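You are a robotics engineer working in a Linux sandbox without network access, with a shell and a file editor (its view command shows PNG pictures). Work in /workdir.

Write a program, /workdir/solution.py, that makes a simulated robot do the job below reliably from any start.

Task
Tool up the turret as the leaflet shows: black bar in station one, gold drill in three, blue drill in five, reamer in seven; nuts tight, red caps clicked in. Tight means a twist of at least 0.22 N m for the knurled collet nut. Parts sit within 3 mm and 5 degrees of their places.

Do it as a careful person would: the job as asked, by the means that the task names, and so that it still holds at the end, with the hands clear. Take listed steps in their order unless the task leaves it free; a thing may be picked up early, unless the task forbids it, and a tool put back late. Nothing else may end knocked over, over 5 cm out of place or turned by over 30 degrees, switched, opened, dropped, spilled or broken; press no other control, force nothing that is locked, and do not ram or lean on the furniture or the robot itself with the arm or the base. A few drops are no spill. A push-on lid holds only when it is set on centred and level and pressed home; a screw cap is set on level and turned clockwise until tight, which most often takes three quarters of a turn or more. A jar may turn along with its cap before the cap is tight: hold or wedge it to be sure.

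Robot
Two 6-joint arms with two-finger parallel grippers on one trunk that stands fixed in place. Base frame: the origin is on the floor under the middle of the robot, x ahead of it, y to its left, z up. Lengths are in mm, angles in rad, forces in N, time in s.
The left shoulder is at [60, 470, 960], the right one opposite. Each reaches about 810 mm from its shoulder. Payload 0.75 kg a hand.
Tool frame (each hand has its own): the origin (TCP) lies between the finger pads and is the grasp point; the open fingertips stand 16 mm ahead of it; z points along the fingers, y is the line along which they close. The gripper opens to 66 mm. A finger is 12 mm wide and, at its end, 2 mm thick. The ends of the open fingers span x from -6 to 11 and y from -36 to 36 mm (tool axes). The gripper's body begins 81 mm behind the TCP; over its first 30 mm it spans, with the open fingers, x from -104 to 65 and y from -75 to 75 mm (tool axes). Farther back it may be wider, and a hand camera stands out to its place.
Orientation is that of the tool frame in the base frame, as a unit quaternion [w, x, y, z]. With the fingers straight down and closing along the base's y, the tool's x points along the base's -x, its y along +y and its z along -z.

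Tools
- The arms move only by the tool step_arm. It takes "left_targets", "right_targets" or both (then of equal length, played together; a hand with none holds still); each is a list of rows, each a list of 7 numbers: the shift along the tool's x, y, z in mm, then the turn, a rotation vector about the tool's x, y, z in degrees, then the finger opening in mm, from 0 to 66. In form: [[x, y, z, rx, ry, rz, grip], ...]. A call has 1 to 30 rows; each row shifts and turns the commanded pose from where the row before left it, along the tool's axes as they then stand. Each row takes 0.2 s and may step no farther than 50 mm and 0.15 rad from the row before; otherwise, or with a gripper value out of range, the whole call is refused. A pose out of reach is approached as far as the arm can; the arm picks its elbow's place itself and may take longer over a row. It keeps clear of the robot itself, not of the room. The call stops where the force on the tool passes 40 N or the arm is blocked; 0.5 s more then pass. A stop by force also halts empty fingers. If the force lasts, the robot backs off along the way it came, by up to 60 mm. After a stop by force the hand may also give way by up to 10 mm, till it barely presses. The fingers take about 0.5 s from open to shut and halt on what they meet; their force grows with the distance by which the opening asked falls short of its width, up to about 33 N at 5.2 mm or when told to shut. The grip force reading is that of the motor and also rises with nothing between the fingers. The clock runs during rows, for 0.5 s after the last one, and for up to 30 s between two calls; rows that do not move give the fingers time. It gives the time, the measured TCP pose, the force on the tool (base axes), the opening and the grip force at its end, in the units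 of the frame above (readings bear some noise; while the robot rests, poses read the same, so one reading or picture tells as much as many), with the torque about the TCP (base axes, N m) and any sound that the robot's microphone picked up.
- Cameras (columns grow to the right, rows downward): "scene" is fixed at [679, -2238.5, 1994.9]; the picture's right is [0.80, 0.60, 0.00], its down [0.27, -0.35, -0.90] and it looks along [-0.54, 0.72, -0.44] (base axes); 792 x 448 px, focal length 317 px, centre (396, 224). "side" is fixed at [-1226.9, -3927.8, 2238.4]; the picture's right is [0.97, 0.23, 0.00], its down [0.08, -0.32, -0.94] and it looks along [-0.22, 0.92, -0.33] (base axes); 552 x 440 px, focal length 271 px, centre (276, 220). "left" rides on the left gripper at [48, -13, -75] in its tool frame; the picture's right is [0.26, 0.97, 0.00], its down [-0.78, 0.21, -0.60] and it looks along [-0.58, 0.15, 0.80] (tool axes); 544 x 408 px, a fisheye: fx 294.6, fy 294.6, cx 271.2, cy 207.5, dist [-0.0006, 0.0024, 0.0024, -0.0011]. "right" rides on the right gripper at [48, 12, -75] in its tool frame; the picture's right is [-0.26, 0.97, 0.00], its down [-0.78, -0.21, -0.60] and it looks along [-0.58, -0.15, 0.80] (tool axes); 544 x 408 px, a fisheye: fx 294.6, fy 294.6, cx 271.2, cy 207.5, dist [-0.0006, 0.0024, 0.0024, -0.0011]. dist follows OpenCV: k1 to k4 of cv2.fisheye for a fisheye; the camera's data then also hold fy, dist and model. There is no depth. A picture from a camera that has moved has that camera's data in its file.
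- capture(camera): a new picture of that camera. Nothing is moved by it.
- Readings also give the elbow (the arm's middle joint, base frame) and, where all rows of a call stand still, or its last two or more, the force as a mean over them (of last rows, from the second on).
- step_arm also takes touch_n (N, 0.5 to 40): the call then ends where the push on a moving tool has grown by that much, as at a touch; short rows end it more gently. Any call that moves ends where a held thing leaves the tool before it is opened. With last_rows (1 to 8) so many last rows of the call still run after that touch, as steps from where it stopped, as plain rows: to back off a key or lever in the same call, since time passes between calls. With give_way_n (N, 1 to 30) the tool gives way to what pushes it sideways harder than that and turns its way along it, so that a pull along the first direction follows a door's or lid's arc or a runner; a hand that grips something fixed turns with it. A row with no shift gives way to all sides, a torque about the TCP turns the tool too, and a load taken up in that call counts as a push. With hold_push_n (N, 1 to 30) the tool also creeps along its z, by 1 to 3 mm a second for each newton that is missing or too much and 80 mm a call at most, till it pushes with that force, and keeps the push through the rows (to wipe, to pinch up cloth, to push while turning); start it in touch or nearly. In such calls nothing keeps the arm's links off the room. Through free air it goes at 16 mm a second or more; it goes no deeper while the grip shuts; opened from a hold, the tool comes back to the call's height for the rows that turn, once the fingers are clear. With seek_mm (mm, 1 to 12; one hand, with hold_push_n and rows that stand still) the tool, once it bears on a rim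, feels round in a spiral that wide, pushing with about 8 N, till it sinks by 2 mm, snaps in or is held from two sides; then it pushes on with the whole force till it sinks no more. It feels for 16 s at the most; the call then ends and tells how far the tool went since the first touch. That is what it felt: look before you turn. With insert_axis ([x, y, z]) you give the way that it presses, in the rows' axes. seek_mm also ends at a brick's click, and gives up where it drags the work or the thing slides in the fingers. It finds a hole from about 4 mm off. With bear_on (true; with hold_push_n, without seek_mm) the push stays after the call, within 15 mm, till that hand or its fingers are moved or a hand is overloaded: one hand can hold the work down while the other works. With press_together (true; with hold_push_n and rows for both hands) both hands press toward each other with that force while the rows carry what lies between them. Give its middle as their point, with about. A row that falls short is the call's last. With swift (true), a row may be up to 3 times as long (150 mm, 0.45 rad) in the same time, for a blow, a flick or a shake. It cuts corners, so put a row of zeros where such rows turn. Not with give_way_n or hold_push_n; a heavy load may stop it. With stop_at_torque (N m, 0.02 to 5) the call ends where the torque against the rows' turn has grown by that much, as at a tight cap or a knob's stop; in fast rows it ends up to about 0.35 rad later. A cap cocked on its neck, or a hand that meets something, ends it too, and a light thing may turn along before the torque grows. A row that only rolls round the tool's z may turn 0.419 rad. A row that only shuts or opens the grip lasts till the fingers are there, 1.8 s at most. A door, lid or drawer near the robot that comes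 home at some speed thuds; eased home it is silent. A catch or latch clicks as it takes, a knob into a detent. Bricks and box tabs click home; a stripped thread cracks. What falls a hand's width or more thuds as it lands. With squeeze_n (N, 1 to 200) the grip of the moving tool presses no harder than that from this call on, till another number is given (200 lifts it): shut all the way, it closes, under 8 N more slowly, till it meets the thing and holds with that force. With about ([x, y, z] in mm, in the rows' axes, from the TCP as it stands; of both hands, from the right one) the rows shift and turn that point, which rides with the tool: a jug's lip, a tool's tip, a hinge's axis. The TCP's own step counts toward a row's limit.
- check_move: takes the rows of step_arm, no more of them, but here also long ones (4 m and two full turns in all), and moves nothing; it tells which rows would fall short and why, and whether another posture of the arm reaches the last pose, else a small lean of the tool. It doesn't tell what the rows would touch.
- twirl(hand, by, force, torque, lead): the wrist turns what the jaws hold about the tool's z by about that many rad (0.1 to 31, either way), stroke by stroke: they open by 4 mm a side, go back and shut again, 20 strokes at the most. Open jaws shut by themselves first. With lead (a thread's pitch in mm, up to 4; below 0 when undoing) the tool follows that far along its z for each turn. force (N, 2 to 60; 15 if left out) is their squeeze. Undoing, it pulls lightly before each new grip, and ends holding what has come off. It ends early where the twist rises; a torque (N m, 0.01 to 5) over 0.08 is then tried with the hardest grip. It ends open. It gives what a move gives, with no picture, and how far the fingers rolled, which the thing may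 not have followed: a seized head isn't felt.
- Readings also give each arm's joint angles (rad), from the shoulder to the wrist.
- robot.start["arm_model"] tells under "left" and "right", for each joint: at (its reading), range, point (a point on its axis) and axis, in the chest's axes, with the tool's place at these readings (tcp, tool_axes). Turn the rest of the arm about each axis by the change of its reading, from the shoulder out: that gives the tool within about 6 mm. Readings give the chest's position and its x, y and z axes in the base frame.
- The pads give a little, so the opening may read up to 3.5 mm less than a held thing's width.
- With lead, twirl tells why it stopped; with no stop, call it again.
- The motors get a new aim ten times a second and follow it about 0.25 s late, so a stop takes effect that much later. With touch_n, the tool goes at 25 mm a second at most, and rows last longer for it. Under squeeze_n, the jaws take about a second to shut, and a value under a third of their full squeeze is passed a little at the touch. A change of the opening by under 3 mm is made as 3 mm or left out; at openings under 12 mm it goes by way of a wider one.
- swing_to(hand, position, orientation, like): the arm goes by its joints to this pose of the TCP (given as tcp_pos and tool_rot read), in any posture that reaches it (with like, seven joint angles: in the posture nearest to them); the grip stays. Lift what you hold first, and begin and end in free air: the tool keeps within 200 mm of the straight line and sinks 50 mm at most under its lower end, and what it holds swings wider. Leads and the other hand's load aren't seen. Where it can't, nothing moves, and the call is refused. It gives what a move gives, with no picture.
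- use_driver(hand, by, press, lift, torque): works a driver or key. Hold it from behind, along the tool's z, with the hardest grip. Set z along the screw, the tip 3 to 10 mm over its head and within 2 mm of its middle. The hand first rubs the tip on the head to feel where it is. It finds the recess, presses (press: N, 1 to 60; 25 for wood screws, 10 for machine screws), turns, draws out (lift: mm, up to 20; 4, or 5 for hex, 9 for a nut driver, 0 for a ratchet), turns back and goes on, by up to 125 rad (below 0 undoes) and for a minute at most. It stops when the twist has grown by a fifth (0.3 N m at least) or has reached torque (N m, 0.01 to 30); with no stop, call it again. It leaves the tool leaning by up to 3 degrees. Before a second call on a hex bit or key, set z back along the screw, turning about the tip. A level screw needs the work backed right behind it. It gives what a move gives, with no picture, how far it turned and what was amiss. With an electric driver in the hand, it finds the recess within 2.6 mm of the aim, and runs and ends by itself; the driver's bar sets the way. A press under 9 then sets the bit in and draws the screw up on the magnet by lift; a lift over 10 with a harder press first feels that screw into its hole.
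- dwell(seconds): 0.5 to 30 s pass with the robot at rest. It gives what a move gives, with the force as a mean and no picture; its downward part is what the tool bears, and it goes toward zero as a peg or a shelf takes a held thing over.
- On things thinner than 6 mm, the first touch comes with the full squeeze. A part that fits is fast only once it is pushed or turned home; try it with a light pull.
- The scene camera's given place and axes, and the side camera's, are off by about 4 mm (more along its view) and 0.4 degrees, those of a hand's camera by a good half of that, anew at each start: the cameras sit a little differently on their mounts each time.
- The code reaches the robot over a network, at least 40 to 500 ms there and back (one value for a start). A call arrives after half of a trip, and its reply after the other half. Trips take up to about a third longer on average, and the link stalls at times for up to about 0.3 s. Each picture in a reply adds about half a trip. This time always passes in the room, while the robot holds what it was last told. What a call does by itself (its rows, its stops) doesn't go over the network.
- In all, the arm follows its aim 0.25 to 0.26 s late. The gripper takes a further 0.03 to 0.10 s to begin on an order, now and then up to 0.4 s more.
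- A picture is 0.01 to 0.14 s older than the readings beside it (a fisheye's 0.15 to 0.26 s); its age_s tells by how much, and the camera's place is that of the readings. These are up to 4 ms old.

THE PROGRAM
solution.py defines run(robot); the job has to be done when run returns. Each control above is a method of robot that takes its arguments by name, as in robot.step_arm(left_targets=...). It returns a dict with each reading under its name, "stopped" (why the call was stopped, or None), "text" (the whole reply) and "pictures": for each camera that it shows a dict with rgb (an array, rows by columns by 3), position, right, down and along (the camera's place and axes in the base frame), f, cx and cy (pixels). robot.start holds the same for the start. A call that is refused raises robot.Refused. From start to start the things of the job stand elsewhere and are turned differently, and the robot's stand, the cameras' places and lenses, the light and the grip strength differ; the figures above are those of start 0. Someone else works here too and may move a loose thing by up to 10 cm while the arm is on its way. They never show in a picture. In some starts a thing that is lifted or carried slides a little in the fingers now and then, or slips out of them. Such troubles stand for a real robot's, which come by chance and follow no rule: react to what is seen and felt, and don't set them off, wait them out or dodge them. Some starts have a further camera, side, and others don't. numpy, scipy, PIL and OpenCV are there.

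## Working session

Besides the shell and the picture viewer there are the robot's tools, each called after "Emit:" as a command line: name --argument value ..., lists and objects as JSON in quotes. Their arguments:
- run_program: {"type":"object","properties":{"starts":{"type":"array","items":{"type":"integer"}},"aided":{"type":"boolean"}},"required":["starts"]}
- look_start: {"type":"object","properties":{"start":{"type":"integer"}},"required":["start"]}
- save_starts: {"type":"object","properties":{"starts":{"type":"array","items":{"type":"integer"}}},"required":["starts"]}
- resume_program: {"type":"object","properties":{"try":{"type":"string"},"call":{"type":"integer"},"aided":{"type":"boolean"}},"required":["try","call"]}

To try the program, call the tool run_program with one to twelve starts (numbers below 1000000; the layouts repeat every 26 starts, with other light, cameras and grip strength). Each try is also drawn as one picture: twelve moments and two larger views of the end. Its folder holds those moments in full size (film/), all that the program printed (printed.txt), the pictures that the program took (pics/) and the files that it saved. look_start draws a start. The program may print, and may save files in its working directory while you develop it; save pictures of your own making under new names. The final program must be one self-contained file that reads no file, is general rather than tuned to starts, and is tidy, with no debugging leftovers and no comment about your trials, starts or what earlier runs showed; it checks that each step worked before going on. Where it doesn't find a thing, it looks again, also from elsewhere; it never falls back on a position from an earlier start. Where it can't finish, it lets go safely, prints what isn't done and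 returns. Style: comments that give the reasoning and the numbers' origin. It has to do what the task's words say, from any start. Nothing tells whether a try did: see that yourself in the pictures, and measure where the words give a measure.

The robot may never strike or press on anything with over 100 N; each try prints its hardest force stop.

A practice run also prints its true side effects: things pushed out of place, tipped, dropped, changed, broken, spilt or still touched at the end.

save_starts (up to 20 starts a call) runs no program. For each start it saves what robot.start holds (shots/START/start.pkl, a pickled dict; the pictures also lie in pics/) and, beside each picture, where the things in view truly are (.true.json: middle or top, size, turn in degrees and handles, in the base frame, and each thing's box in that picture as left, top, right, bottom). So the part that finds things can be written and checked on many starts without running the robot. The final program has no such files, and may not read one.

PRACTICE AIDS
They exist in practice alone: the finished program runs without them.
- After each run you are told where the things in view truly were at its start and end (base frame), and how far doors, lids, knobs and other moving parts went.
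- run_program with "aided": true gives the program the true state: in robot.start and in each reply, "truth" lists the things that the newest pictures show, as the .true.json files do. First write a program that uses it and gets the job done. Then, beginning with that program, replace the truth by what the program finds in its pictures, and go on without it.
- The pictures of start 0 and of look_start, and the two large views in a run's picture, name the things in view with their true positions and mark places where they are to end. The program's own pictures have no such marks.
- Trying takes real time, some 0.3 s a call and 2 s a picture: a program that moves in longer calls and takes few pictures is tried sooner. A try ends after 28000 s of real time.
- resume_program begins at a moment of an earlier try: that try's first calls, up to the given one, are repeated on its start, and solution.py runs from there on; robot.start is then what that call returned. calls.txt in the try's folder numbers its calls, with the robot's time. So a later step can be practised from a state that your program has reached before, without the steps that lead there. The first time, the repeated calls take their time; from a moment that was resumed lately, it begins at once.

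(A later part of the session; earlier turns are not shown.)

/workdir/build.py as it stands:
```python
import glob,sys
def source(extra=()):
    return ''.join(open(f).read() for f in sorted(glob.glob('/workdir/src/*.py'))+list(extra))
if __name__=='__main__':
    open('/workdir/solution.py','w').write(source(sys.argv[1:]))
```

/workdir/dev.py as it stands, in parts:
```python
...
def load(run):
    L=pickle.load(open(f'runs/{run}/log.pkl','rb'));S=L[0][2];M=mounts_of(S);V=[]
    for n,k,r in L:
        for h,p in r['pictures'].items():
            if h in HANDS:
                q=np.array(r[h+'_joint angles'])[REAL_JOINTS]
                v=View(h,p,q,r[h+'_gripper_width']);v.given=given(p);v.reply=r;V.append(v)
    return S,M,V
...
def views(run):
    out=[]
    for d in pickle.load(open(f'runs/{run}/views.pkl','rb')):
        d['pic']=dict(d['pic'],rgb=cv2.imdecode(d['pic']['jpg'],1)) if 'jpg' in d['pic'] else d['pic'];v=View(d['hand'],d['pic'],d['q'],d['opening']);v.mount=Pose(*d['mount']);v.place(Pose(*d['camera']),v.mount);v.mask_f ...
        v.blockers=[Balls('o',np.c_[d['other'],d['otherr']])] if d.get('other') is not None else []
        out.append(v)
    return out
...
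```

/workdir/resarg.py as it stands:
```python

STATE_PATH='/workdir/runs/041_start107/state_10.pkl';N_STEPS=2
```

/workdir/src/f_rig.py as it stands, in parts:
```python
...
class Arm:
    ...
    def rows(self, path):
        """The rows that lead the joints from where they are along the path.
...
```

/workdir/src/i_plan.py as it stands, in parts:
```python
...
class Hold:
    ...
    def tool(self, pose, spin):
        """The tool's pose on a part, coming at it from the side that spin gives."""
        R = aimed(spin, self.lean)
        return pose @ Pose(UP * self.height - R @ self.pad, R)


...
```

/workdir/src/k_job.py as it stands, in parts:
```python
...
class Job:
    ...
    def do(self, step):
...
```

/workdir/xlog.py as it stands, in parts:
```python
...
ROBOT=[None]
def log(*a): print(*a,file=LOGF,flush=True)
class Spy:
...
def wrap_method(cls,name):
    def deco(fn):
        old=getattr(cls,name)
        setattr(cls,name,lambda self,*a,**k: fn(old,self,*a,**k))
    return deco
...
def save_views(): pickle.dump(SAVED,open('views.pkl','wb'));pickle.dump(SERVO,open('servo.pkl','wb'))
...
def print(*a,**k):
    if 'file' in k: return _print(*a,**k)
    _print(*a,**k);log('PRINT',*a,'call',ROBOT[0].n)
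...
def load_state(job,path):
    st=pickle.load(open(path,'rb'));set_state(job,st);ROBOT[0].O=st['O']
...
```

```bash
cd /workdir && cat src/h_eyes.py src/d_parts.py
```

```text
# ------------------------------------------------------------------------------------ looking
TABLE_HEIGHT = 740.0  # only to begin the search with; the pictures then give the true one
STANDING = np.diag(spread([2.5, 2.5, 0.3], 0.1) ** 2)
SEATED = np.diag(spread([0.8, 0.8, 0.4], 1.0) ** 2)
PRESENT = 0.33  # the least merit of a part that is looked for in one place only
PARKED = np.array([0.0, -0.55, 2.0, 0.0, 1.6, 0.0])


class Scout:
    """Takes pictures, and keeps the calibration and the list of parts up to date."""

    def __init__(self, rig):
        self.rig, self.calibration = rig, rig.calibration
        self.parts = []
        self.leaflet = Pose([190.0, 0, 0])  # until it is found: the hands keep high till then
        self.wood = {hand: None for hand in HANDS}
        self.calibrated = False
        self.looked_into = []  # the places from which a part has seemed to be gone

    @property
    def bench(self):
        return self.calibration.bench

    def solids(self, without=()):
        if not self.calibration.sightings:
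            return []
        return room_solids(self.bench, self.leaflet) + [
            rod for part in self.parts if part.pose and part not in without for rod in part.solids()]

    def travel(self, hand, goal, rest=0, without=()):
        self.rig.travel(hand, goal, self.solids(without), rest)

    def park(self, hand):
        if np.abs(self.rig.arms[hand].q - PARKED).max() > 0.1:
            self.travel(hand, PARKED)

    def fit_mount(self, view):
        """Finds from the fingers how the camera sits on the hand."""
        mount, edges = MOUNTS[view.hand], finger_edges(view.opening)
        view.mask_fingers(mount)
        doubt = np.diag(spread([2, 2, 3], 0.25) ** 2)
        fits = [fit_camera(view, mount, doubt, edges, (10, 6, 3, 2), mount.shifted(shift), masked=False)
                for shift in (np.zeros(3), *(2.5 * np.eye(3)), *(-2.5 * np.eye(3)))]
        mount, (information, _), agrees, _ = max(fits, key=lambda fit: fit[2])
        if agrees > 0.6:
            self.calibration.add_mount(view.hand, mount, information)

    def camera_from_turret(self, view):
        """A first pose for a camera that may be some degrees off, from the ring of stations."""
        calibration = self.calibration
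        known = bool(calibration.sightings)
        found = find_turret(view, TURRET_TOP + (self.bench.p[2] if known else TABLE_HEIGHT))
        if found is None:
            return None
        pixels, numbers, middle = found
        if not known:
            calibration.put_bench(middle - UP * TURRET_TOP)
        expected, doubt = calibration.predict(view.hand, view.q)
        points, prior, camera = self.bench(np.array([station(n) for n in numbers])), np.linalg.inv(doubt), expected
        for _ in range(8):
            seen = view.project(points, camera)
            J = np.stack([(view.project(points, camera.nudged(1e-4 * e)) - seen).ravel() / 1e-4 for e in np.eye(6)], 1)
            pull = J.T @ (pixels - seen).ravel() + prior @ camera.step_to(expected)
            camera = camera.nudged(np.linalg.solve(J.T @ J + prior, pull))
        return camera

    def look(self, hand):
        """Takes a picture and works out where the camera truly was."""
        calibration, view = self.calibration, self.rig.picture(hand)
        count = sum(sighting[0] == hand for sighting in calibration.sightings)
        if count < 3:
            self.fit_mount(view)
        mount = calibration.mounts[hand]
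        view.mask_fingers(mount)
        view.place(calibration.predict(hand, view.q)[0], mount)
        start = self.camera_from_turret(view) if count < 3 else view.camera
        if start is None:
            return view
        view.place(start, mount)
        expected, doubt = calibration.predict(hand, view.q)
        load = self.rig.arms[hand].load
        held = load.solids(view.tool @ load.grasp) if load else []
        view.blockers = [Balls("other arm", self.rig.balls(OTHER[hand]))]
        parts = [rod for part in self.parts if part.pose for rod in part.solids()]
        edges = visible_fixture_edges(view, self.bench, parts + held + view.blockers)
        if len(edges) >= 40:
            camera, evidence, agrees, _ = fit_camera(view, expected, doubt, edges,
                                                     (8, 6, 4, 3, 2) if count < 6 else (5, 3, 2), start)
            if agrees > 0.45:
                calibration.add(hand, view.q, camera, *evidence)
                view.place(camera, mount)
                view.anchored = True
        view.backdrop = Backdrop(view, self.bench, room_solids(self.bench, self.leaflet) + held, self.wood[hand])
        self.wood[hand] = view.backdrop.wood
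        return view

    def for_arm(self, view, pose):
        """A pose seen in a view, as the arm's readings would have it: what they are still off by drops out."""
        return self.calibration.tool(view.hand, view.q) @ view.tool.inv() @ pose

    def viewpoint(self, hand, target, distance, towards, lean):
        """The posture from which the target is seen clear of the fingers, if the arm has one."""
        mount, R = self.calibration.mounts[hand], aimed(towards, lean)
        sight = R @ mount.R @ unit([0.0, -0.27, 1.0])  # above the fingertips in the picture
        q = self.calibration.joints(hand, Pose(target - distance * sight - R @ mount.p, R))
        return q if usable(hand, q) else None

    def look_at(self, hand, target, distance, swing=0.0, leans=range(8, 70, 8)):
        """A picture of the target with the first of the leans that the arm can manage; None if there is none."""
        towards, solids = heading(target - SHOULDER[hand]) + MIRROR[hand] * swing, self.solids()
        for lean in leans:
            q = self.viewpoint(hand, target, distance, towards, lean * DEG)
            if q is not None and strain(q) < 3 and clearance(self.rig.balls(hand, q), solids) > 25:
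                self.travel(hand, q, rest=1)
                return self.look(hand)
        return None

    def find_bench(self):
        """Looks for the turret from high up, then calibrates each arm on it from all round."""
        for hand in HANDS:
            self.park(hand)
        for hand in HANDS:
            for x, y in ((480, 0), (480, -200), (400, 150), (620, -100)):
                guess = self.bench.p if self.calibration.sightings else np.array([x, MIRROR[hand] * y, TABLE_HEIGHT])
                view = self.look_at(hand, guess + UP * TURRET_TOP, 370, y / 1000, (12, 20, 28, 36))
                if view and view.anchored:
                    break
            else:
                raise Trouble("the turret was not found")
            for distance, swing, lean in ((330, -45, 15), (310, 40, 15), (300, 0, 45), (280, -70, 10), (280, 20, 0)):
                for share in (1.0, 0.5):
                    if self.look_at(hand, self.bench(UP * TURRET_TOP), distance, share * swing * DEG, range(lean, 50, 8)):
                        break
            self.park(hand)
        self.calibrated = True

    def survey(self, distance, swing):
        """Pictures of the whole table top, each place in three or more."""
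        views = []
        for hand in HANDS:
            self.park(OTHER[hand])
            for row, y in enumerate((460, 280, 100)):
                for x in (-130, 30, 190)[::(-1) ** row]:
                    target = self.bench([x, -MIRROR[hand] * y, 0])
                    views.append(self.look_at(hand, target, distance, swing))
        return [view for view in views if view]

    def round_turret(self):
        """Pictures of the turret from all the sides that the arms can see it from."""
        views = []
        for hand in HANDS:
            self.park(OTHER[hand])
            for swing in (-0.7, 0.0, 0.7):
                views.append(self.look_at(hand, self.bench(UP * 110), 290, swing, (40, 32, 24, 48, 16)))
        return [view for view in views if view]

    def find_leaflet(self, views):
        for view in views:
            view.backdrop = Backdrop(view, self.bench, fixture_solids(self.bench), self.wood[view.hand])
        self.leaflet = leaflet_place(views, self.bench)

    def find_loose(self, views, slots):
        """Finds the parts that are missing from the list; slots are the poses that tools may stand in."""
        for view in views:
            view.backdrop = Backdrop(view, self.bench, self.solids(), self.wood[view.hand])
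        for fit in find_tools([kind for kind in self.missing() if kind in TOOLS], slots, views, self.solids()):
            self.parts.append(Part(fit.kind, fit.pose))
        for fit in find_parts(self.missing(), views, self.bench, self.solids()):
            fit = Fit(fit.kind, *self.at_rest(fit.kind, fit.pose), fit.views, fit.solids, (3, 2))
            self.parts.append(Part(fit.kind, fit.pose))

    def missing(self):
        kinds = list(KIT)
        for part in self.parts:
            kinds.remove(part.kind)
        return kinds

    def at_rest(self, kind, pose):
        """The pose and doubt to begin a loose part's fit with: if it is close to a level surface, it rests on it."""
        axis, middle, doubt = pose.R[:, 2], pose(UP * kind.length / 2), np.diag(spread([2, 2, 1], 3) ** 2)
        on_end = abs(axis[2]) > math.cos(7 * DEG)
        if on_end and not kind.stands:
            # It can only be in a hole, and that keeps it upright.
            return Pose(middle - UP * kind.length / 2), np.diag(spread([0.8, 0.8, 0.5], 0.5) ** 2)
        seat = min((self.bench(station(number)) - UP * SHANK for number in (1, 3, 5, 7)), key=lambda seat: norm(seat - pose.p))
        if on_end and kind.sections[0][1] == SHANK and norm(seat - pose.p) < 5:
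            return Pose(seat), np.diag(spread(0.4, 0.1) ** 2)
        low = middle - UP * kind.length / 2 if on_end else kind.lowest(pose)
        gap = low[2] - self.bench.p[2] - float(level_under(low[None], self.bench)[0])
        if abs(gap) > (2.5 if on_end else 6):
            return pose, doubt
        if on_end:
            return kind.resting(UP * np.sign(axis[2]), low - UP * gap), STANDING
        rise = np.r_[UP, cross(low - middle, UP)]  # of the lowest point, for each shift and turn
        return pose.shifted(-UP * gap), np.linalg.inv(np.linalg.inv(doubt) + np.outer(rise, rise) / 0.3 ** 2)

    def refit(self, part, views, doubt):
        """Fits a part where it is believed to be."""
        return Fit(part.kind, part.pose, doubt, views, self.solids([part]), (7, 4, 3, 2))

    def is_gone(self, part, views):
        """Whether the views show that a part is no longer in its seat."""
        near = views_of(part.middle, views, self.solids([part]))
        fit = near and self.refit(part, near, SEATED)
        # Something unknown may hide it in some of the views, so a single good one is enough.
        return fit and fit.count > 80 and fit.merit < 0.2 and all(self.refit(part, [view], SEATED).merit < SURE for view in near)

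    def confirm(self, part, views):
        """Makes sure that a loose part is where it was, and sharpens its pose."""
        fit = Fit(part.kind, *self.at_rest(part.kind, part.pose), views, self.solids([part]), (7, 4, 3, 2))
        if fit.merit < PRESENT:
            raise Trouble(f"the {part.kind.name} is not where it was")
        part.pose = fit.pose

    def check_unmoved(self, view):
        """Someone else may have moved a part: where it stood, the view then shows the bare bench."""
        for part in self.parts:
            if part.step or not part.pose or any(norm(part.middle - spot) < 10 for spot in self.looked_into):
                continue
            core = part.pose(part.kind.core)
            bare = sample(view.backdrop.evidence, view.project(core) / 2, cv2.INTER_NEAREST) < 0
            if bare.mean() > 0.7 and (bare & ~hidden(self.solids([part]), view.camera.p, core)).mean() > 0.7:
                # Steel on a steel rack looks bare too, but there its colour is still right.
                fit = self.refit(part, [view], STANDING)
                if fit.agrees < PRESENT and fit.coloured < 0.3:
                    self.looked_into.append(part.middle)
                    raise Trouble(f"a {part.kind.name} has been moved")


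# ---------------------------------------------------------------------------------- the parts
class Kind:
    """A turned part. Its own frame has the origin at the foot and z along the axis.

    sections lists, from the foot up, each one's top, its radius at the bottom and at the top.
    grips are the heights to hold it at, best first; coloured is the stretch that has its colour.
    bore is the radius of the hole in its top, foot_bore that of a different one in its foot.
    """

    def __init__(self, name, colour, sections, bore, grips, coloured=None, foot_bore=0):
        self.name, self.colour, self.grips, self.bore, self.foot_bore = name, colour, grips, bore, foot_bore
        tops = [top for top, _, _ in sections]
        self.sections = [(low, *section) for low, section in zip([0.0] + tops, sections)]
        self.length = tops[-1]
        self.coloured = coloured or (0.0, self.length)
        self.radius = max(r for _, _, r in sections)
        self.stands = self.length < 10 * self.radius_at(0)  # what is more slender needs a hole to stand in

    def radius_at(self, z):
        low, top, first, last = next((s for s in self.sections if z <= s[1]), self.sections[-1])
        return first + (last - first) * (z - low) / (top - low)

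    def rods(self, pose):
        return [Rod(self.name, pose(UP * low), pose.R[:, 2], top - low, max(first, last))
                for low, top, first, last in self.sections]

    @cached_property
    def balls(self):
        out = []
        for low, top, first, last in self.sections:
            size = min(6.0, (top - low) / 2)
            ring = max(first, last) - size
            for z in np.linspace(low + size, top - size, math.ceil((top - low) / (1.6 * size))):
                out += [(*(ring * flat(a))[:2], z, size)
                        for a in np.linspace(0, 2 * math.pi, 1 + round(4.5 * ring / size), endpoint=False)]
        return np.array(out)

    @cached_property
    def core(self):
        """Points that lie inside the outline from any side."""
        return np.array([UP * z + 0.55 * self.radius_at(z) * flat(1.7 * k)
                         for k, z in enumerate(np.linspace(self.coloured[0] + 3, self.coloured[1] - 3, 40))])

    def lying_axis(self, towards):
        """The axis of the part as it lies on its side, with its top end towards that heading."""
        slants = np.arange(50, 111) * DEG
        heights = [self.resting(about_y(a)[:, 2], np.zeros(3))(UP * self.balance)[2] for a in slants]
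        return about_z(towards) @ about_y(slants[np.argmin(heights)])[:, 2]

    @cached_property
    def balance(self):
        """The height of its centre of mass."""
        return np.average([(low + top) / 2 for low, top, _, _ in self.sections],
                          weights=[(top - low) * (first + last) ** 2 for low, top, first, last in self.sections])

    @cached_property
    def mass(self):
        """Roughly, in kg, as if it were solid steel."""
        return 7.85e-6 * math.pi * sum((top - low) * ((first + last) / 2) ** 2 for low, top, first, last in self.sections)

    def lowest(self, pose):
        """The part's lowest point; on end, the middle of its lower face."""
        axis = pose.R[:, 2]
        down = unit(axis * axis[2] - UP) * (abs(axis[2]) < 0.9999)
        return min((pose.p + z * axis + r * down for low, top, first, last in self.sections
                    for z, r in ((low, first), (top, last))), key=lambda point: point[2])

    def resting(self, axis, place):
        """The pose with this axis that has the middle over the place and the lowest point on its level."""
        pose = Pose(place - axis * self.length / 2, along(axis))
        return pose.shifted(UP * (place[2] - self.lowest(pose)[2]))

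    def edges(self, pose, eye, spacing=2.0):
        """The rims and the outline as they show from the eye, in the base frame."""
        eye = pose.inv()(eye)
        found = []
        for i, (low, top, first, last) in enumerate(self.sections):
            below = self.sections[i - 1][3] if i else 0.0
            above = self.sections[i + 1][2:] if i + 1 < len(self.sections) else (0.0, 0.0)
            # A rim shows where the part steps in, or where a chamfer begins.
            for z, r, next_r in ((low, first, below), (top, last, min(above))):
                if r > next_r + 1:
                    found.append(Edges.circle(UP * z, r, round(2 * math.pi * r / spacing)))
            # Where the line of sight grazes the section, be it a cylinder or a cone.
            grazing = (first + (last - first) * (eye[2] - low) / (top - low)) / (norm(eye[:2]) + 1e-9)
            if abs(grazing) < 0.95 and top - low > 3:
                for side in (-1, 1):
                    out = flat(heading(eye) + side * math.acos(grazing))
                    found.append(Edges.line(first * out + UP * (low + 1), last * out + UP * (top - 1), spacing))
        for z, r, faces_eye in ((self.length, self.bore, eye[2] > self.length), (0.0, self.foot_bore, eye[2] < 0)):
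            if r and faces_eye:
                found.append(Edges.circle(UP * z, r, round(2 * math.pi * r / spacing), 1))
        edges = Edges.joined(found)
        body = [Rod(self.name, UP * low, UP, top - low, min(first, last)) for low, top, first, last in self.sections]
        on_bore = edges.side.any(1)
        return edges[on_bore | ~hidden(body, eye, edges.points, -0.15)].moved(pose)


# Measured from close pictures; the diameters also by shutting the fingers on them.
SHANK = 36.5
BORING_HOLDER = Kind("boring holder", "black", [(SHANK, 9.75, 9.75), (70, 22.8, 22.8)], 9.9, [54, 67, 19, 8], (SHANK, 70))
COLLET_HOLDER = Kind("collet holder", "steel", [(SHANK, 9.75, 9.75), (53.8, 23, 23), (75.5, 15.9, 15.9)], 12.9, [65, 48, 74, 19, 8])
SLEEVE = Kind("reducing sleeve", "brass", [(29, 9.5, 9.5), (39, 15, 15)], 6.2, [38.5, 34, 42])
COLLET = Kind("spring collet", "steel", [(28, 9.3, 12), (36.3, 12, 12), (38, 12, 10.7)], 6.2, [36, 39.5])
NUT = Kind("collet nut", "black", [(25.8, 21, 21)], 8.9, [15, 23], foot_bore=16.4)
CAP = Kind("red cap", "red", [(14.5, 9.0, 9.4), (26, 15.2, 15.2), (27.6, 15.2, 13.5)], 0, [25.5, 20.5, 29, 5])
GOLD_DRILL = Kind("gold drill", "brass", [(108.5, 5.8, 5.8), (112, 5.8, 0.5)], 0, [52, 74, 100])
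BLACK_BAR = Kind("black bar", "black", [(98, 5.8, 5.8)], 0, [52, 70, 85])
REAMER = Kind("reamer", "steel", [(102, 5.8, 5.8)], 0, [52, 74, 95])
BLUE_DRILL = Kind("blue drill", "blue", [(74.5, 5.8, 5.8), (80, 5.8, 0.5)], 0, [52, 68])
TOOLS = [GOLD_DRILL, BLACK_BAR, REAMER, BLUE_DRILL]
KIT = 4 * [CAP] + 2 * [COLLET_HOLDER, COLLET, NUT, BORING_HOLDER, SLEEVE] + TOOLS


class Part:
    def __init__(self, kind, pose):
        self.kind = kind
        self.pose = pose  # None while it is held or lost
        self.grasp = None  # its pose in the frame of the tool that holds it
        self.step = None  # the step of the job that it has been fitted in

    @property
    def middle(self):
        return self.pose(UP * self.kind.length / 2)

    def solids(self, pose=None):
        return self.kind.rods(pose or self.pose)
```

```bash
cd /workdir && tail -n 60 runs/058_start158/log.txt | cut -c1-220; ls runs/058_start158 runs/058_start158/film | head -60
```

```text
DO the boring holder of station 1 1 f 0
TAKE boring holder left lean 40 h54 spin 90 open 62 cost 0.5 [ 13.7 401.9  -0.1] lift 22.0 call 961 t 1786.3
  confirm v [197, 198] [1, 1] a0.75 c1.00 d [ 0.1 -0.1 -0.2] T[0.2 0.2 0.3] t0/0 y137
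  look v199 a0.75 n164 dfoot [0.3 0.1 0.5] dax 0.1 corr [ 0.  -0.1  0.3] T[-0.  -0.1  0.4] t1/1 y138
 PUT [-83.    0.   25.5] spin 290 cost 1.1 lift 62.0 w 45.4 call 977
  look v200 a0.73 n164 dfoot [-0.   0.2 -0.1] dax 0.2 corr [0.1 0.3 0. ] T[-0.2  0.2 -0.5] t1/1 y-166
   feel_down True 2.4,-0.5,23.5(0) 3.5,-3.2,24.5(-6) 2.3,-2.8,19.5(-6) 0.9,-2.3,14.2(0) -0.3,-0.3,7.1(2) -0.4,-0.5,6.0(-1) -0.1,-0.8,5.2(-3) -0.3,-0.5,3.5(-4) -0.5,-0.6,1.3(-0) -0.4,-0.9,-1.4(0) 0.5,-0.9,-2.0(-2) 0.6,-1.
   lower None 0.3,-1.3,31.0(0) 0.5,-0.9,20.9(0) 0.4,-0.8,10.8(0) 0.4,-0.6,1.7(-1) 0.5,-1.1,1.2(-2) 0.7,-1.6,1.1(-5) F [-3.7  7.1  5.8] lead [-0.2  0.7 -5.4] call 999
 AT the boring holder of station 1 v [201] a0.79 c1.00 n169 [ 0.2 -0.7 25.6] home True T[0.1 0.6 0.4] t0/0 y-166 t 1855.8
STATE 14 call 1004 t 1855.8
DO the reducing sleeve of station 5 5 f 0
TAKE reducing sleeve right lean 30 h38 spin 150 open 46 cost 0.4 [-113.    96.2   -0. ] lift 32.0 call 1004 t 1855.8
  confirm v [202, 203] [1, 1] a0.75 c1.00 d [ 0.  -0.1 -0.2] T[ 0.  -0.1 -0.3] t0/0 y-36
  look v204 a0.62 n103 dfoot [-0.3  0.3  0.4] dax 0.7 corr [-0.1  0.2  0.1] T[-0.6  0.6  0.6] t1/1 y-36
 PUT [83.4  0.3 66.3] spin 30 cost 0.0 lift 52.0 w 28.9 call 1022
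  look v205 a0.74 n103 dfoot [-0.4 -0.2 -0.1] dax 0.7 corr [ 0.  -0.  -0.1] T[-0.1  0.5  0.1] t0/0 y24
  mouth [0.3 0.1 0.1] a0.71 T[-1.1 -0.5  0.7] t0/1 y-42
   feel_down True 1.3,0.0,21.0(0) 0.3,0.7,17.4(-1) -0.9,0.3,11.2(1) -0.2,0.9,7.7(-0) -0.7,0.9,3.7(1) 0.0,1.5,3.1(-2) -0.6,0.9,0.9(-2) -0.2,1.5,-1.0(-1) 0.3,1.6,-1.0(-2) -0.4,1.3,-5.2(-1) F [0.8 0.6 3.3] lead [0. 0. 0.] c
   lower None -0.1,1.4,23.8(0) 0.1,1.5,13.8(-0) 0.3,1.4,6.2(-2) 0.6,1.6,2.0(-2) 0.8,1.7,1.8(-3) 1.0,2.0,1.6(-6) F [-6.2 -3.6 14.3] lead [-0.3 -0.2 -5.6] call 1040
 AT the reducing sleeve of station 5 v [206] a0.78 c1.00 n98 [ 0.7  0.6 67. ] home True T[-0.6 -0.4  0.5] t0/1 y22 t 1918.8
STATE 15 call 1045 t 1918.8
DO the reducing sleeve of station 1 1 f 0
TAKE reducing sleeve right lean 20 h38 spin 160 open 46 cost 0.0 [ 144.3 -153.3   -0.4] lift 22.0 call 1045 t 1918.8
  confirm v [207, 208] [1, 0] a0.76 c1.00 d [-0.1  0.3  0.3] T[ 0.8  0.  -0.4] t0/0 y115
  look v209(free) a0.66 n101 dfoot [-0.4  0.  -0.5] dax 0.3 corr [ 0. -0.  0.] T[-0.3 -0.3  0.1] t0/0 y117
 PUT [-83.3  -0.5  66.6] spin 40 cost 0.0 lift 52.0 w 28.1 call 1059
  look v210 a0.64 n100 dfoot [-0.2 -0.4  0. ] dax 0.4 corr [-0.2  0.1 -0.1] T[-0.1  0.3  0.2] t0/0 y146
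  mouth [0.3 0.7 0.1] a0.80 T[-0.3 -0.   0.2] t0/0 y-166
   feel_down True 1.0,-1.5,19.6(0) 1.5,0.6,14.6(-0) 1.9,1.3,10.9(-1) 1.6,1.0,6.8(0) 0.4,0.1,4.2(0) 0.7,0.5,2.4(-1) 0.3,0.3,0.5(-1) -0.9,0.2,-2.6(1) -0.7,0.0,-4.4(-1) F [ 0.9 -0.5  3.3] lead [0. 0. 0.] call 1071
   lower None -0.3,0.7,24.7(0) -0.2,1.5,14.5(0) -0.3,1.4,4.7(-0) 0.2,1.9,1.2(-1) 0.9,2.6,0.9(-3) 1.2,2.8,0.8(-6) F [-1.9 -2.8 14.8] lead [-0.9 -0.6 -5.6] call 1076
 AT the reducing sleeve of station 1 v [211] a0.72 c1.00 n97 [ 0.1  0.4 68.1] home True T[-0.1  0.6 -0.6] t0/0 y151 t 1965.0
STATE 16 call 1081 t 1965.0
DO the blue drill of station 5 5 f 0
TAKE blue drill right lean 30 h52 spin 320 open 28 cost 0.3 [  59.9 -356.8    5. ] lift 52.0 call 1081 t 1965.0
  confirm v [212, 213] [1, 1] a0.66 c1.00 d [ 0.1 -0.8  0.2] T[ 0.   0.6 -0.2] t0/0 y-90
  look v214 a0.71 n74 dfoot [0.  0.2 0.4] dax 0.4 corr [ 0.  -0.1 -0.1] T[-0.   0.3 -0.9] t0/0 y-90
 PUT [83.6  0.2 67. ] spin 30 cost 0.0 lift 62.0 w 10.8 call 1098
  look v215 a0.62 n72 dfoot [ 0.1  0.2 -0.6] dax 0.4 corr [ 0.   0.1 -0.1] T[-1.2 -0.2  0.6] t0/0 y51
  mouth [-0.4 -0.2 -0. ] a0.76 T[-0.3 -0.3  0.5] t0/1 y22
   feel_down True 1.7,-0.9,18.5(0) 1.5,0.5,15.0(-2) 1.5,0.5,12.4(-2) 1.1,0.5,8.4(-0) 0.2,-0.2,4.6(1) 0.6,-0.1,3.9(-2) -0.4,-0.5,0.4(-1) 0.6,0.2,-0.3(-2) 0.1,0.7,-3.4(-1) -0.2,0.6,-5.8(-0) F [0.4 1.5 3.7] lead [0. 0. 0.] 
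   lower None -0.5,0.4,33.2(0) -0.5,0.7,23.6(-0) -0.5,0.6,14.7(-1) -0.6,1.1,4.6(0) -0.4,1.0,-1.1(1) 0.3,1.5,-1.2(-3) 0.8,2.1,-1.4(-6) F [0.5 0.5 7.6] lead [-0.8 -0.7 -5.7] call 1118
 AT the blue drill of station 5 v [216] a0.58 c1.00 n58 [ 0.5  0.3 66.1] home True T[-0.5 -0.3 -0.1] t0/0 y51 t 2026.4
STATE 17 call 1123 t 2026.4
DO the black bar of station 1 1 f 0
TAKE black bar right lean 20 h52 spin 150 open 28 cost 0.2 [  60.2 -247.3    4.2] lift 52.0 call 1123 t 2026.4
  confirm v [217, 218] [1, 1] a0.73 c1.00 d [ 0.6 -0.2 -0.3] T[-0.7  0.4  1. ] t0/0 y-90
  look v219 a0.76 n85 dfoot [-0.6  0.7  0.2] dax 1.8 corr [ 0.4 -0.1 -0.1] T[-2.3  0.4  0. ] t0/1 y-90
 PUT [-82.9   0.4  68.1] spin 40 cost 0.0 lift 62.0 w 10.8 call 1139
  look v220 a0.66 n84 dfoot [ 0.1 -0.1 -0.2] dax 0.6 corr [-0.1  0.  -0.1] T[-2.1 -1.9  0.2] t2/0 y-37
  mouth [0.1 0.1 0. ] a0.73 T[-0.2  0.5 -0.6] t0/0 y151
   feel_down True 3.7,0.3,20.7(0) 1.6,0.4,16.1(-0) 0.5,-0.2,10.2(1) 1.2,0.3,7.1(-0) 0.4,0.0,4.0(1) -0.4,0.6,2.5(-1) -0.3,1.0,0.1(-0) -0.6,1.0,-1.9(-0) -0.3,1.3,-5.3(1) F [0.7 0.9 3.6] lead [0. 0. 0.] call 1151
   lower None -0.2,1.4,33.7(0) -0.2,1.5,24.0(-0) -0.0,1.9,15.2(-1) 0.3,2.0,5.8(-1) 0.6,2.3,1.5(-1) 0.7,2.4,-2.2(1) 1.0,2.7,-3.0(-2) 1.8,3.7,-2.9(-5) F [-2.3 -2.4 10.3] lead [-0.8 -1.  -5.2] call 1158
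 AT the black bar of station 1 v [221] a0.61 c1.00 n74 [ 0.2  1.  66. ] home True T[-0.4  0.1 -0. ] t0/0 y-37 t 2079.3
STATE 18 call 1163 t 2079.3
DO the collet holder of station 3 3 f 4
PRINT At the collet holder of station 3: there is no way to fetch it. call 1163
REVIEW red2 0.75/384 red4 0.77/494 red6 0.76/150 red8 0.79/347 col7 0.72/346 rea7 0.69/234 col7 0.73/385 bor5 0.78/534 bor1 0.82/402 blu5 0.69/253 bla1 0.80/148
STOCK missing ['collet holder'] odd [] call 1199
REVIEW red2 0.80/585 red4 0.79/571 red6 0.78/510 red8 0.78/606 col7 0.70/475 rea7 0.77/297 col7 0.75/530 bor5 0.75/486 bor1 0.78/620 blu5 0.69/220 bla1 0.76/304
PRINT Not done: the collet holder of station 3; the spring collet of station 3; the gold drill of station 3; the collet nut of station 3. call 1214
runs/058_start158:
calls.txt
film
film.png
log.txt
pics
printed.txt
servo.pkl
solution.py
state_0.pkl
state_1.pkl
state_10.pkl
state_11.pkl
state_12.pkl
state_13.pkl
state_14.pkl
state_15.pkl
state_16.pkl
state_17.pkl
state_18.pkl
state_2.pkl
state_3.pkl
state_4.pkl
state_5.pkl
state_6.pkl
state_7.pkl
state_8.pkl
state_9.pkl
views.pkl

runs/058_start158/film:
00_0s.png
01_56s.png
02_103s.png
03_183s.png
04_291s.png
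05_458s.png
06_726s.png
07_970s.png
08_1249s.png
09_1459s.png
10_1794s.png
11_2206s.png
```

```bash
cd /workdir && cat src/xlog.py xlog.py 2>/dev/null | head -150; cat t30.py; cat res.sh; cat exres.py
```

```text
import pickle,time,resource
resource.setrlimit(resource.RLIMIT_DATA,(1_200_000_000,)*2)
np.set_printoptions(precision=1,suppress=True,linewidth=200)
LOGF=open('log.txt','w')
ROBOT=[None]
def log(*a): print(*a,file=LOGF,flush=True)
class Spy:
    def __init__(s,robot): s._r=robot; s.start=robot.start; s.Refused=robot.Refused; s.n=0; s.last=robot.start; s.truth=[]; s.O=None; ROBOT[0]=s; s.moves=[]
    def __getattr__(s,name):
        def f(**k):
            r=getattr(s._r,name)(**k); s.n+=1; s.last=r
            if name=='capture': s.truth=r.get('truth') or []
            if r.get('stopped') or r.get('heard'): log('      !!',s.n,r.get('stopped'),r.get('heard'))
            if s.O is None:
                d=[t for t in s.truth if t['name']=='twist drill']
                if d: d=d[0]['centre'];s.O=np.array([round((d[0]-60)/5)*5,round((d[1]+192.5)/10)*10,740.])
            return r
        return f
SAVED=[];SERVO=[]
def wrap_method(cls,name):
    def deco(fn):
        old=getattr(cls,name)
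        setattr(cls,name,lambda self,*a,**k: fn(old,self,*a,**k))
    return deco
@wrap_method(Scout,'look')
def _(old,self,hand):
    v=old(self,hand);B=self.bench.inv();R=ROBOT[0];load=self.rig.arms[hand].load
    pic=dict(R.last['pictures'][hand]);pic['jpg']=cv2.imencode('.jpg',pic.pop('rgb'),[cv2.IMWRITE_JPEG_QUALITY,96])[1]
    SAVED.append(dict(hand=hand,pic=pic,q=v.q,opening=v.opening,anchored=v.anchored,camera=P2(B@v.camera),
        mount=P2(self.calibration.mounts[hand]),bench=P2(self.bench),call=R.n,truth=R.truth,O=R.O,
        parts=[(p.kind.name,P2(B@p.pose)) for p in self.parts if p.pose],held=(load.kind.name,P2(load.grasp)) if load else None,
        other=B(v.blockers[0].points) if v.blockers else None,otherr=v.blockers[0].radii if v.blockers else None))
    v.index=len(SAVED)-1
    return v
def save_views(): pickle.dump(SAVED,open('views.pkl','wb'));pickle.dump(SERVO,open('servo.pkl','wb'))
KN={'boring holder':BORING_HOLDER,'collet holder':COLLET_HOLDER,'reducing sleeve':SLEEVE,'spring collet':COLLET,'knurled collet nut':NUT,'blanking cap':CAP,'twist drill':GOLD_DRILL,'boring bar':BLACK_BAR,'reamer':REAMER,'short spot drill':BLUE_DRILL}
KINDS={k.name:k for k in KN.values()}
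def vs_truth(sc,kind,pose):
    R=ROBOT[0]
    c=[t for t in R.truth if KN.get(t['name']) is kind]
    if not c or R.O is None: return ''
    p=sc.bench.inv()(pose(UP*kind.length/2))+R.O
    t=min(c,key=lambda t:norm(t['centre']-p));return 'T%s t%d/%d y%d'%(np.array(t['centre'])-p,t['tilt'],angle_between(pose.R[:,2],UP)/DEG+.5,t['yaw'])
@wrap_method(Rig,'follow')
def _(old,self,hand,path,*a,**k):
    arm=self.arms[hand];q0,aim,way=arm.q.copy(),arm.aim,arm.way.copy()
    try: old(self,hand,path,*a,**k)
    finally: SERVO.append(dict(hand=hand,q0=q0,aim=aim,way0=way,way=arm.way.copy(),goal=path[-1],n=len(path),q=arm.q.copy(),k=k,call=ROBOT[0].n,F=arm.force,M=arm.moment,load=arm.load and arm.load.kind.name))
@wrap_method(Scout,'confirm')
def _(old,self,part,views):
    p0=part.pose;f=Fit(part.kind,*self.at_rest(part.kind,part.pose),views,self.solids([part]),(7,4,3,2))
    log('  confirm v',[v.index for v in views],[int(v.anchored) for v in views],'a%.2f c%.2f'%(f.agrees,f.coloured),'d',f.pose.p-p0.p,vs_truth(self,part.kind,f.pose))
    old(self,part,views)
@wrap_method(Carry,'take')
def _(old,self,site,ap):
    log('TAKE',self.kind.name,self.hand,'lean %.0f h%.0f spin %.0f open %.0f cost %.1f'%(self.hold.lean/DEG,self.hold.height,ap.spin/DEG,ap.opening,ap.cost)+' STEEP'*ap.steep,self.scout.bench.inv()(site.pose.p),'lift',site.lift,'call',ROBOT[0].n,'t',self.rig.reply['time'])
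    old(self,site,ap)
@wrap_method(Carry,'bring_over')
def _(old,self,site,ap):
    log(' PUT',self.scout.bench.inv()(site.pose.p),'spin %.0f cost %.1f'%(ap.spin/DEG,ap.cost)+' STEEP'*ap.steep,'lift',site.lift,'w',self.arm.opening,'call',ROBOT[0].n)
    old(self,site,ap)
@wrap_method(Carry,'look')
def _(old,self,*a):
    g=self.part.grasp;f=old(self,*a);g2=self.part.grasp;v=self.view
    log('  look%s v%d%s'%('@' if a else '',v.index,'' if v.anchored else '(free)'),'a%.2f n%d'%(f.agrees,f.count),'dfoot',v.tool.R@(g2.p-g.p),'dax %.1f'%(angle_between(g.R[:,2],g2.R[:,2])/DEG),'corr',self.scout.for_arm(v,v.tool).p-v.tool.p,
        *(['off',(v.tool@g2).p-self.site.mouth.point] if a else []),vs_truth(self.scout,self.kind,v.tool@g2))
    SAVED[-1]['held']=(self.kind.name,P2(g2))
    return f
@wrap_method(Carry,'find_mouth')
def _(old,self,m,pt):
    p=old(self,m,pt)
    if m and m.part: log('  mouth',p-pt,'a%.2f'%self.scout.refit(m.part,[self.view],SEATED).agrees,vs_truth(self.scout,m.part.kind,m.part.pose.shifted(p-pt)))
    return p
TRACE=[None]
@wrap_method(Rig,'shift')
def _(old,self,hand,move):
    old(self,hand,move)
    if TRACE[0]: TRACE[0]()
def traced(name,ref):
    @wrap_method(Carry,name)
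    def _(old,self,*a):
        out=[]
        def f():
            m=self.foot()-ref(self,*a);out.append('%.1f,%.1f,%.1f(%.0f)'%(*m,self.arm.lead[2]))
        f();TRACE[0]=f;r=None
        try: r=old(self,*a)
        finally: TRACE[0]=None;log('   '+name,r,' '.join(out),'F',self.arm.force,'lead',self.arm.lead,'call',ROBOT[0].n)
        return r
traced('feel_down',lambda s,p,*a:p);traced('lower',lambda s,l:np.r_[(s.site.pose.p if s.site else s.foot())[:2],l]);traced('click_in',lambda s:s.site.pose.p)
@wrap_method(Job,'fit_at')
def _(old,self,step,views,*a):
    f=old(self,step,views,*a)
    if len(views)==1 or f.merit>.4: log(' AT',step,'v',[v.index for v in views],'a%.2f c%.2f n%d'%(f.agrees,f.coloured,f.count),self.scout.bench.inv()(f.pose.p)-station(step.number)*[1,1,0],'home',step.is_home(self.scout.bench,f.pose),vs_truth(self.scout,step.kind,f.pose),'t',self.rig.reply['time'])
    return f
@wrap_method(Job,'review')
def _(old,self,views):
    for step in self.steps:
      if step.part:
        near=views_of(step.part.middle,views,self.scout.solids([step.part]));f=near and self.scout.refit(step.part,near,SEATED)
        if f: REV.append('%s%d %.2f/%d'%(step.kind.name[:3],step.number,f.merit,f.count))
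    old(self,views)
    log('REVIEW',' '.join(REV));REV.clear()
REV=[]
@wrap_method(Job,'take_stock')
def _(old,self):
    old(self);log('STOCK missing',[k.name for k in self.scout.missing()],'odd',[(p.kind.name,self.scout.bench.inv()(p.middle).round(),round(angle_between(p.pose.R[:,2],UP)/DEG)) for p in self.loose if angle_between(p.pose.R[:,2],UP)>3*DEG],'call',ROBOT[0].n)
@wrap_method(Job,'set_aside')
def _(old,self,part,*a):
    log('ASIDE',part.kind.name);r=old(self,part,*a);log('ASIDE',r);return r
_print=print
def print(*a,**k):
    if 'file' in k: return _print(*a,**k)
    _print(*a,**k);log('PRINT',*a,'call',ROBOT[0].n)
@wrap_method(Spanner,'arrive')
def _(old,self):
    log('SPANNER',self.hand,'lean %.0f spin %.0f stroke %.0f off %.0f'%(self.hold.lean/DEG,self.spin/DEG,self.stroke/DEG,wrap(self.spin-self.stroke/2-heading(self.nut.pose.p-SHOULDER[self.hand]))/DEG),'call',ROBOT[0].n);old(self)
    log('   ',vs_truth(self.scout,NUT,self.nut.pose),'w',self.arm.opening,rel_yaw(self),'q',(self.arm.q/DEG).round())
def rel_yaw(sp,capture=False):
    R=ROBOT[0]
    if not R.truth: return ''
    if capture: R.capture(camera=sp.hand)
    p=sp.scout.bench.inv()(sp.nut.pose.p)+R.O;out={t['name'][0]:t for t in R.truth if t['name'] in('collet holder','knurled collet nut') and norm((np.array(t['centre'])-p)[:2])<12}
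    n,h=out.get('k'),out.get('c')
    return '[h%s rel %s t%s z%s]'%(h and h['yaw'],n and h and round((n['yaw']-h['yaw']+180)%360-180,1),n and n['tilt'],n and n['centre'][2])
SW=[]
@wrap_method(Spanner,'swing')
def _(old,self,a,b,*r,**k):
    old(self,a,b,*r,**k);arm=self.arm
    if self.side: SW.append((a!=b,self.side,self.twist(),norm(arm.force),-arm.force@unit(cross(UP,self.nut.pose.p-SHOULDER[self.hand]))))
    elif arm.grip==0 and a!=b:
        log('   swing got %.1f'%(wrap(heading(self.rig.tool(self.hand).R[:,1])-heading(self.tool(b).R[:,1]))/DEG),self.rig.tool(self.hand)(self.hold.pad)-self.tool(b)(self.hold.pad),'F',arm.force,'tw %.2f'%self.twist())
@wrap_method(Spanner,'wedged_stroke')
def _(old,self,side):
    SW.clear();r=None
    try: r=old(self,side);return r
    finally:
        ramp=[s for s in SW if not s[0]];go=[s for s in SW if s[0]]
        log('   wedge',r and '%.2f'%r,'lead %.2f tw0 %.2f push %.0f>%.0f maxF %.0f'%(SW[-1][1],ramp[-1][2],ramp[-1][4],SW[-1][4],max(s[3] for s in SW)) if ramp else '',' '.join('%.2f'%s[2] for s in go),'w',self.arm.opening,rel_yaw(self,True),'call',ROBOT[0].n)
def dump_state(job,tag):
    R=ROBOT[0];pickle.dump(dict(get_state(job),O=R.O),open(f'state_{tag}.pkl','wb'));log('STATE',tag,'call',R.n,'t',job.rig.reply['time'])
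def load_state(job,path):
    st=pickle.load(open(path,'rb'));set_state(job,st);ROBOT[0].O=st['O']
COUNT=[0]
@wrap_method(Job,'do')
def _(old,self,step):
    dump_state(self,str(COUNT[0]));COUNT[0]+=1;log('DO',step,step.number,'f',step.failures);old(self,step)
@wrap_method(Carry,'drag')
def _(old,self,other,end):
from dev import *
V=views(sys.argv[1]);ims=[]
for i in map(int,sys.argv[2:]):
    v=V[i];im=draw(v,s=1.4,gamma=.8)
    for n,p in v.d['parts']:
        k=[k for k in KIT if k.name==n][0];E=k.edges(Pose(*p),v.camera.p,4.0);dots(im,v,E.points,s=1.4)
    if v.d['held']:
        k=[k for k in KIT if k.name==v.d['held'][0]][0];E=k.edges(v.tool@Pose(*v.d['held'][1]),v.camera.p,2.0);dots(im,v,E.points,s=1.4,col=(255,255,0))
    cv2.putText(im,str(i),(10,30),0,1,(0,255,255),2);ims.append(im)
if len(ims)>1 and len(ims)%2: ims.append(ims[0]*0)
cv2.imwrite('v/a.png',ims[0] if len(ims)==1 else np.vstack([np.hstack(ims[k:k+2]) for k in range(0,len(ims),2)]))
#!/bin/bash
# res.sh run state nsteps
printf "\nSTATE_PATH='/workdir/runs/$1/state_$2.pkl';N_STEPS=$3\n" > /workdir/resarg.py
cd /workdir; python3 build.py state.py xlog.py resarg.py ${4:-exres.py}; grep "^STATE $2 " runs/$1/log.txt
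def run(robot):
    R=Spy(robot);job=Job(R);load_state(job,STATE_PATH)
    try:
        for _ in range(N_STEPS):
            step=next(s for s in job.steps if s.ready and not s.done)
            job.do(step)
    except Trouble as t: print('TROUBLE',t)
    finally: save_views()
```

```bash
cd /workdir && awk '/^STATE 5 /,/^STATE 6 /' runs/058_start158/log.txt | cut -c1-420; sed -n 345,375p runs/058_start158/calls.txt | cut -c1-200
```

```text
STATE 5 call 329 t 560.0
DO the collet holder of station 3 3 f 0
TAKE collet holder left lean 50 h65 spin 40 open 48 cost 3.8 [145.4 170.7  -0.3] lift 22.0 call 329 t 560.0
  confirm v [59, 60] [1, 1] a0.65 c1.00 d [ 0.1  0.1 -0. ] T[-0.4  0.2  0.5] t0/0 y20
  look v61 a0.61 n206 dfoot [ 1.  -0.8  0.9] dax 1.5 corr [0.1 0.  0. ] T[-1.   0.7  0.3] t1/2 y20
 PUT [-100.  200.    0.] spin 230 cost 0.7 lift 22.0 w 30.2 call 345
      !! 346 stopped in row 5 (left hand): the force on the tool passed its limit at 40 N (the readings are from after the stop); the commanded pose is now the measured one None
      !! 347 stopped in row 4 (left hand): the force on the tool passed its limit at 40 N (the readings are from after the stop); the commanded pose is now the measured one None
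  look v62 a0.63 n203 dfoot [1.1 1.5 0.6] dax 0.8 corr [ 0.2 -0.2 -0. ] T[ 0.6 -0.9 -1.1] t1/1 y-55
   feel_down True -1.6,2.4,21.4(0) 0.3,1.8,16.8(-0) 0.2,1.1,11.1(1) 0.4,-0.3,8.2(-1) -0.0,-0.4,5.1(0) 1.0,-1.4,4.4(-2) 2.0,-2.1,3.0(-3) 2.3,-2.6,1.4(-1) 1.9,-3.1,1.2(-2) 1.9,-3.2,1.2(-5) 2.1,-3.1,1.0(-7) F [10.5 -5.5  4.5] lead [-3.   3.5 -7. ] call 361
   lower None 2.1,-3.1,1.0(-7) F [10.5 -5.5  4.5] lead [-3.   3.5 -7. ] call 361
TAKE collet holder right lean 30 h65 spin 60 open 48 cost 0.1 [-100.  200.    0.] lift 22.0 call 365 t 616.1
PRINT At the collet holder of station 3: a collet holder has been moved. call 371
      !! 372 None thud
REVIEW red2 0.80/517 red4 0.78/600 red6 0.78/544 red8 0.80/413 col7 0.68/951
REVIEW red2 0.79/577 red4 0.77/623 red6 0.79/553 red8 0.81/579 col7 0.70/749
REVIEW red2 0.73/594 red4 0.76/582 red6 0.79/553 red8 0.80/591 col7 0.72/815
STOCK missing ['collet holder'] odd [] call 484
STATE 6 call 484 t 883.9
345 585.5 s capture
346 587.6 s step_arm
347 589.1 s step_arm
348 594.3 s step_arm
349 595.5 s step_arm
350 596.7 s step_arm
351 597.0 s capture
352 598.7 s step_arm
353 600.1 s step_arm
354 601.3 s step_arm
355 602.5 s step_arm
356 603.7 s step_arm
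357 604.9 s step_arm
358 606.0 s step_arm
359 607.3 s step_arm
360 608.5 s step_arm
361 609.7 s step_arm
362 611.1 s step_arm
363 613.1 s step_arm
364 614.3 s step_arm
365 616.1 s step_arm
366 621.8 s step_arm
367 627.6 s step_arm
368 627.9 s capture
369 629.2 s step_arm
370 631.6 s step_arm
371 631.9 s capture
372 636.8 s step_arm
373 639.2 s step_arm
374 639.5 s capture
375 641.7 s step_arm
```

```bash
cd /workdir && ulimit -v 3000000 && python3 t30.py 058_start158 61 62 63 64
```

```text
(no output)
```

View /workdir/v/a.png

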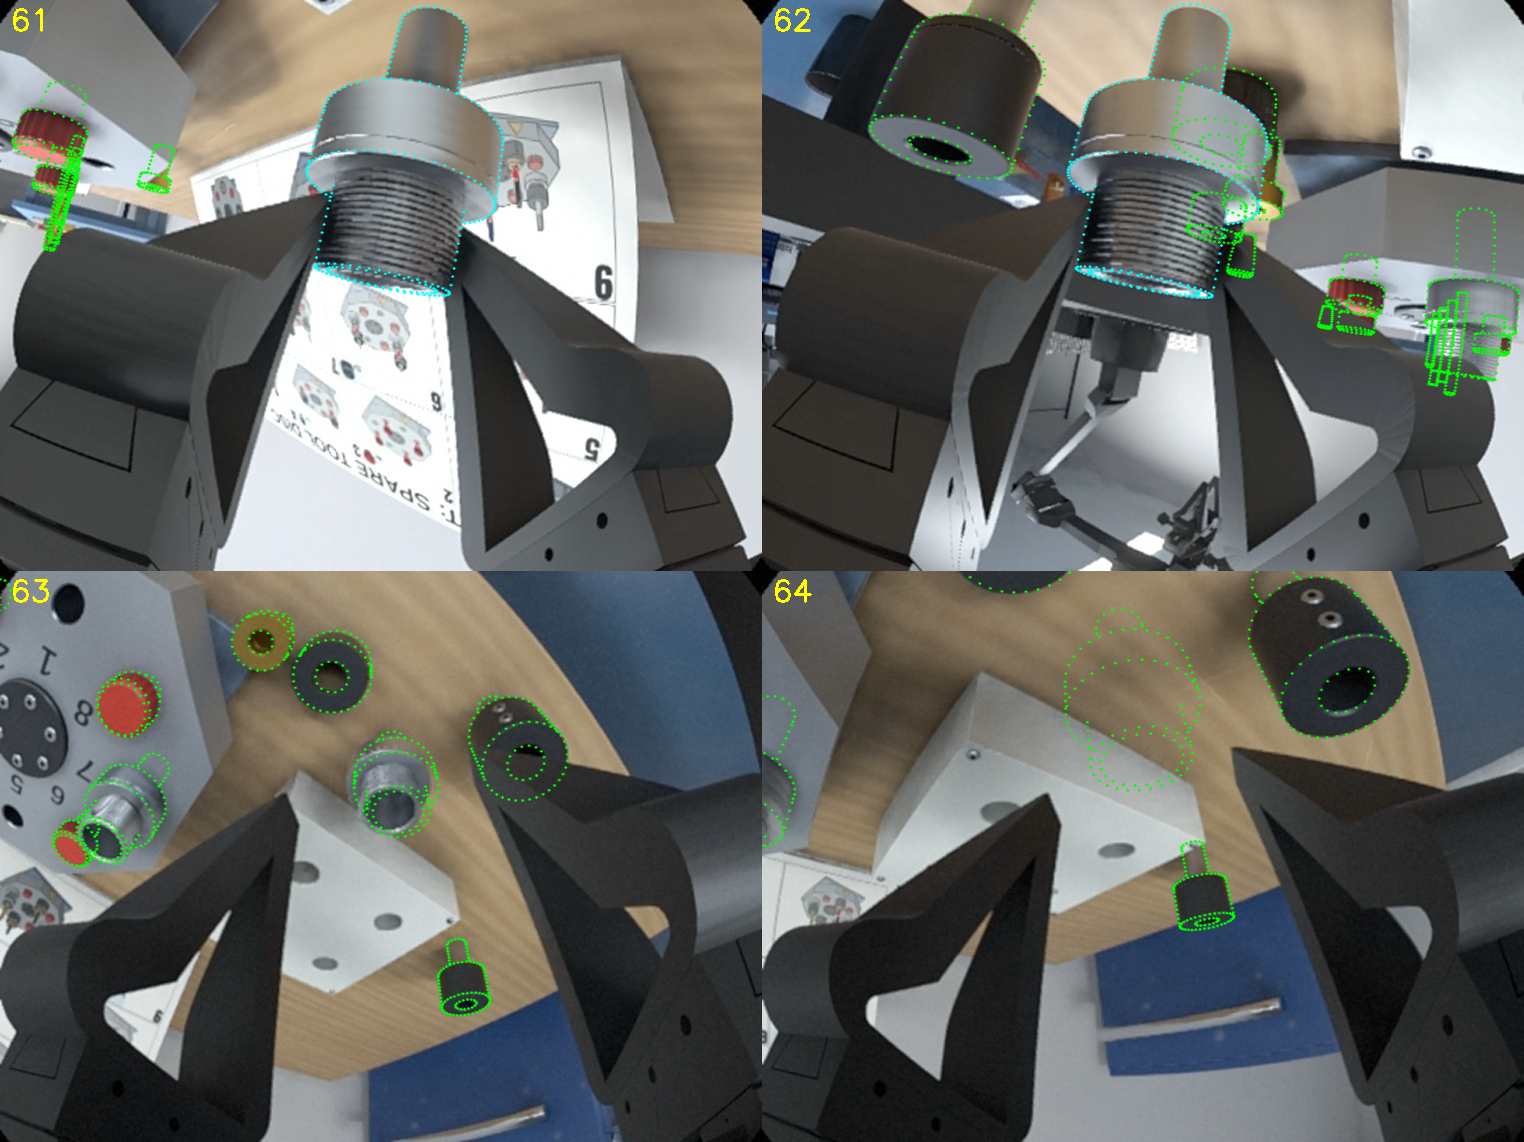

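```bash
cd /workdir && ulimit -v 3000000 && cat > t80.py <<'E'
import pickle,sys
V=pickle.load(open(f'runs/{sys.argv[1]}/views.pkl','rb'))
for i in map(int,sys.argv[3:]):
    v=V[i];print(i,v['hand'],v['call'],v['O'],[(t['name'],t['centre'],t['tilt']) for t in v['truth'] if sys.argv[2] in t['name']])
E
python3 t80.py 058_start158 "collet holder" 62 63 64 65 66 67; cat runs/058_start158/printed.txt | head -30 | cut -c1-250
```

```text
62 left 351 [ 495. -130.  740.] [('collet holder', [495.0, -47.0, 804.0], 0), ('collet holder', [394.0, 71.0, 798.0], 1)]
63 right 368 [ 495. -130.  740.] [('collet holder', [495.0, -47.0, 804.0], 0), ('collet holder', [397.0, 66.0, 778.0], 0)]
64 right 371 [ 495. -130.  740.] [('collet holder', [495.0, -47.0, 804.0], 0), ('collet holder', [141.0, 37.0, 181.0], 96)]
65 left 374 [ 495. -130.  740.] [('collet holder', [495.0, -47.0, 804.0], 0), ('collet holder', [188.0, 221.0, 23.0], 90)]
66 left 376 [ 495. -130.  740.] [('collet holder', [495.0, -47.0, 804.0], 0)]
67 left 378 [ 495. -130.  740.] [('collet holder', [495.0, -47.0, 804.0], 0)]
At the collet holder of station 3: a collet holder has been moved.
At the collet holder of station 3: there is no way to fetch it.
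At the collet holder of station 3: there is no way to fetch it.
At the collet holder of station 3: there is no way to fetch it.
At the collet holder of station 3: there is no way to fetch it.
Not done: the collet holder of station 3; the spring collet of station 3; the gold drill of station 3; the collet nut of station 3.
```

```bash
cd /workdir && cat > ex80.py <<'E'

@wrap_method(Rig,'send')
def _(old,self,hand,rows):
    R=ROBOT[0]
    if hand=='right' and WATCH[0]:
        ok=True
        for k in range(len(rows)):
            ok=old(self,hand,rows[k:k+1])
            R.capture(camera='scene')
            log('  row',k,'t',R.last['time'],self.tool(hand).p,[(t['centre'],t['tilt']) for t in R.truth if t['name']=='collet holder'])
        return ok
    return old(self,hand,rows)
WATCH=[False]
@wrap_method(Scout,'check_unmoved')
def _(old,self,view):
    if view.hand=='right': WATCH[0]=not WATCH[0]
    old(self,view)
def run(robot):
    R=Spy(robot);job=Job(R);load_state(job,STATE_PATH)
    try:
        for _ in range(N_STEPS):
            step=next(s for s in job.steps if s.ready and not s.done)
            job.do(step)
    except Trouble as t: print('TROUBLE',t)
    finally: save_views()
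E
./res.sh 058_start158 5 1 ex80.py
```

```text
STATE 5 call 329 t 560.0
```

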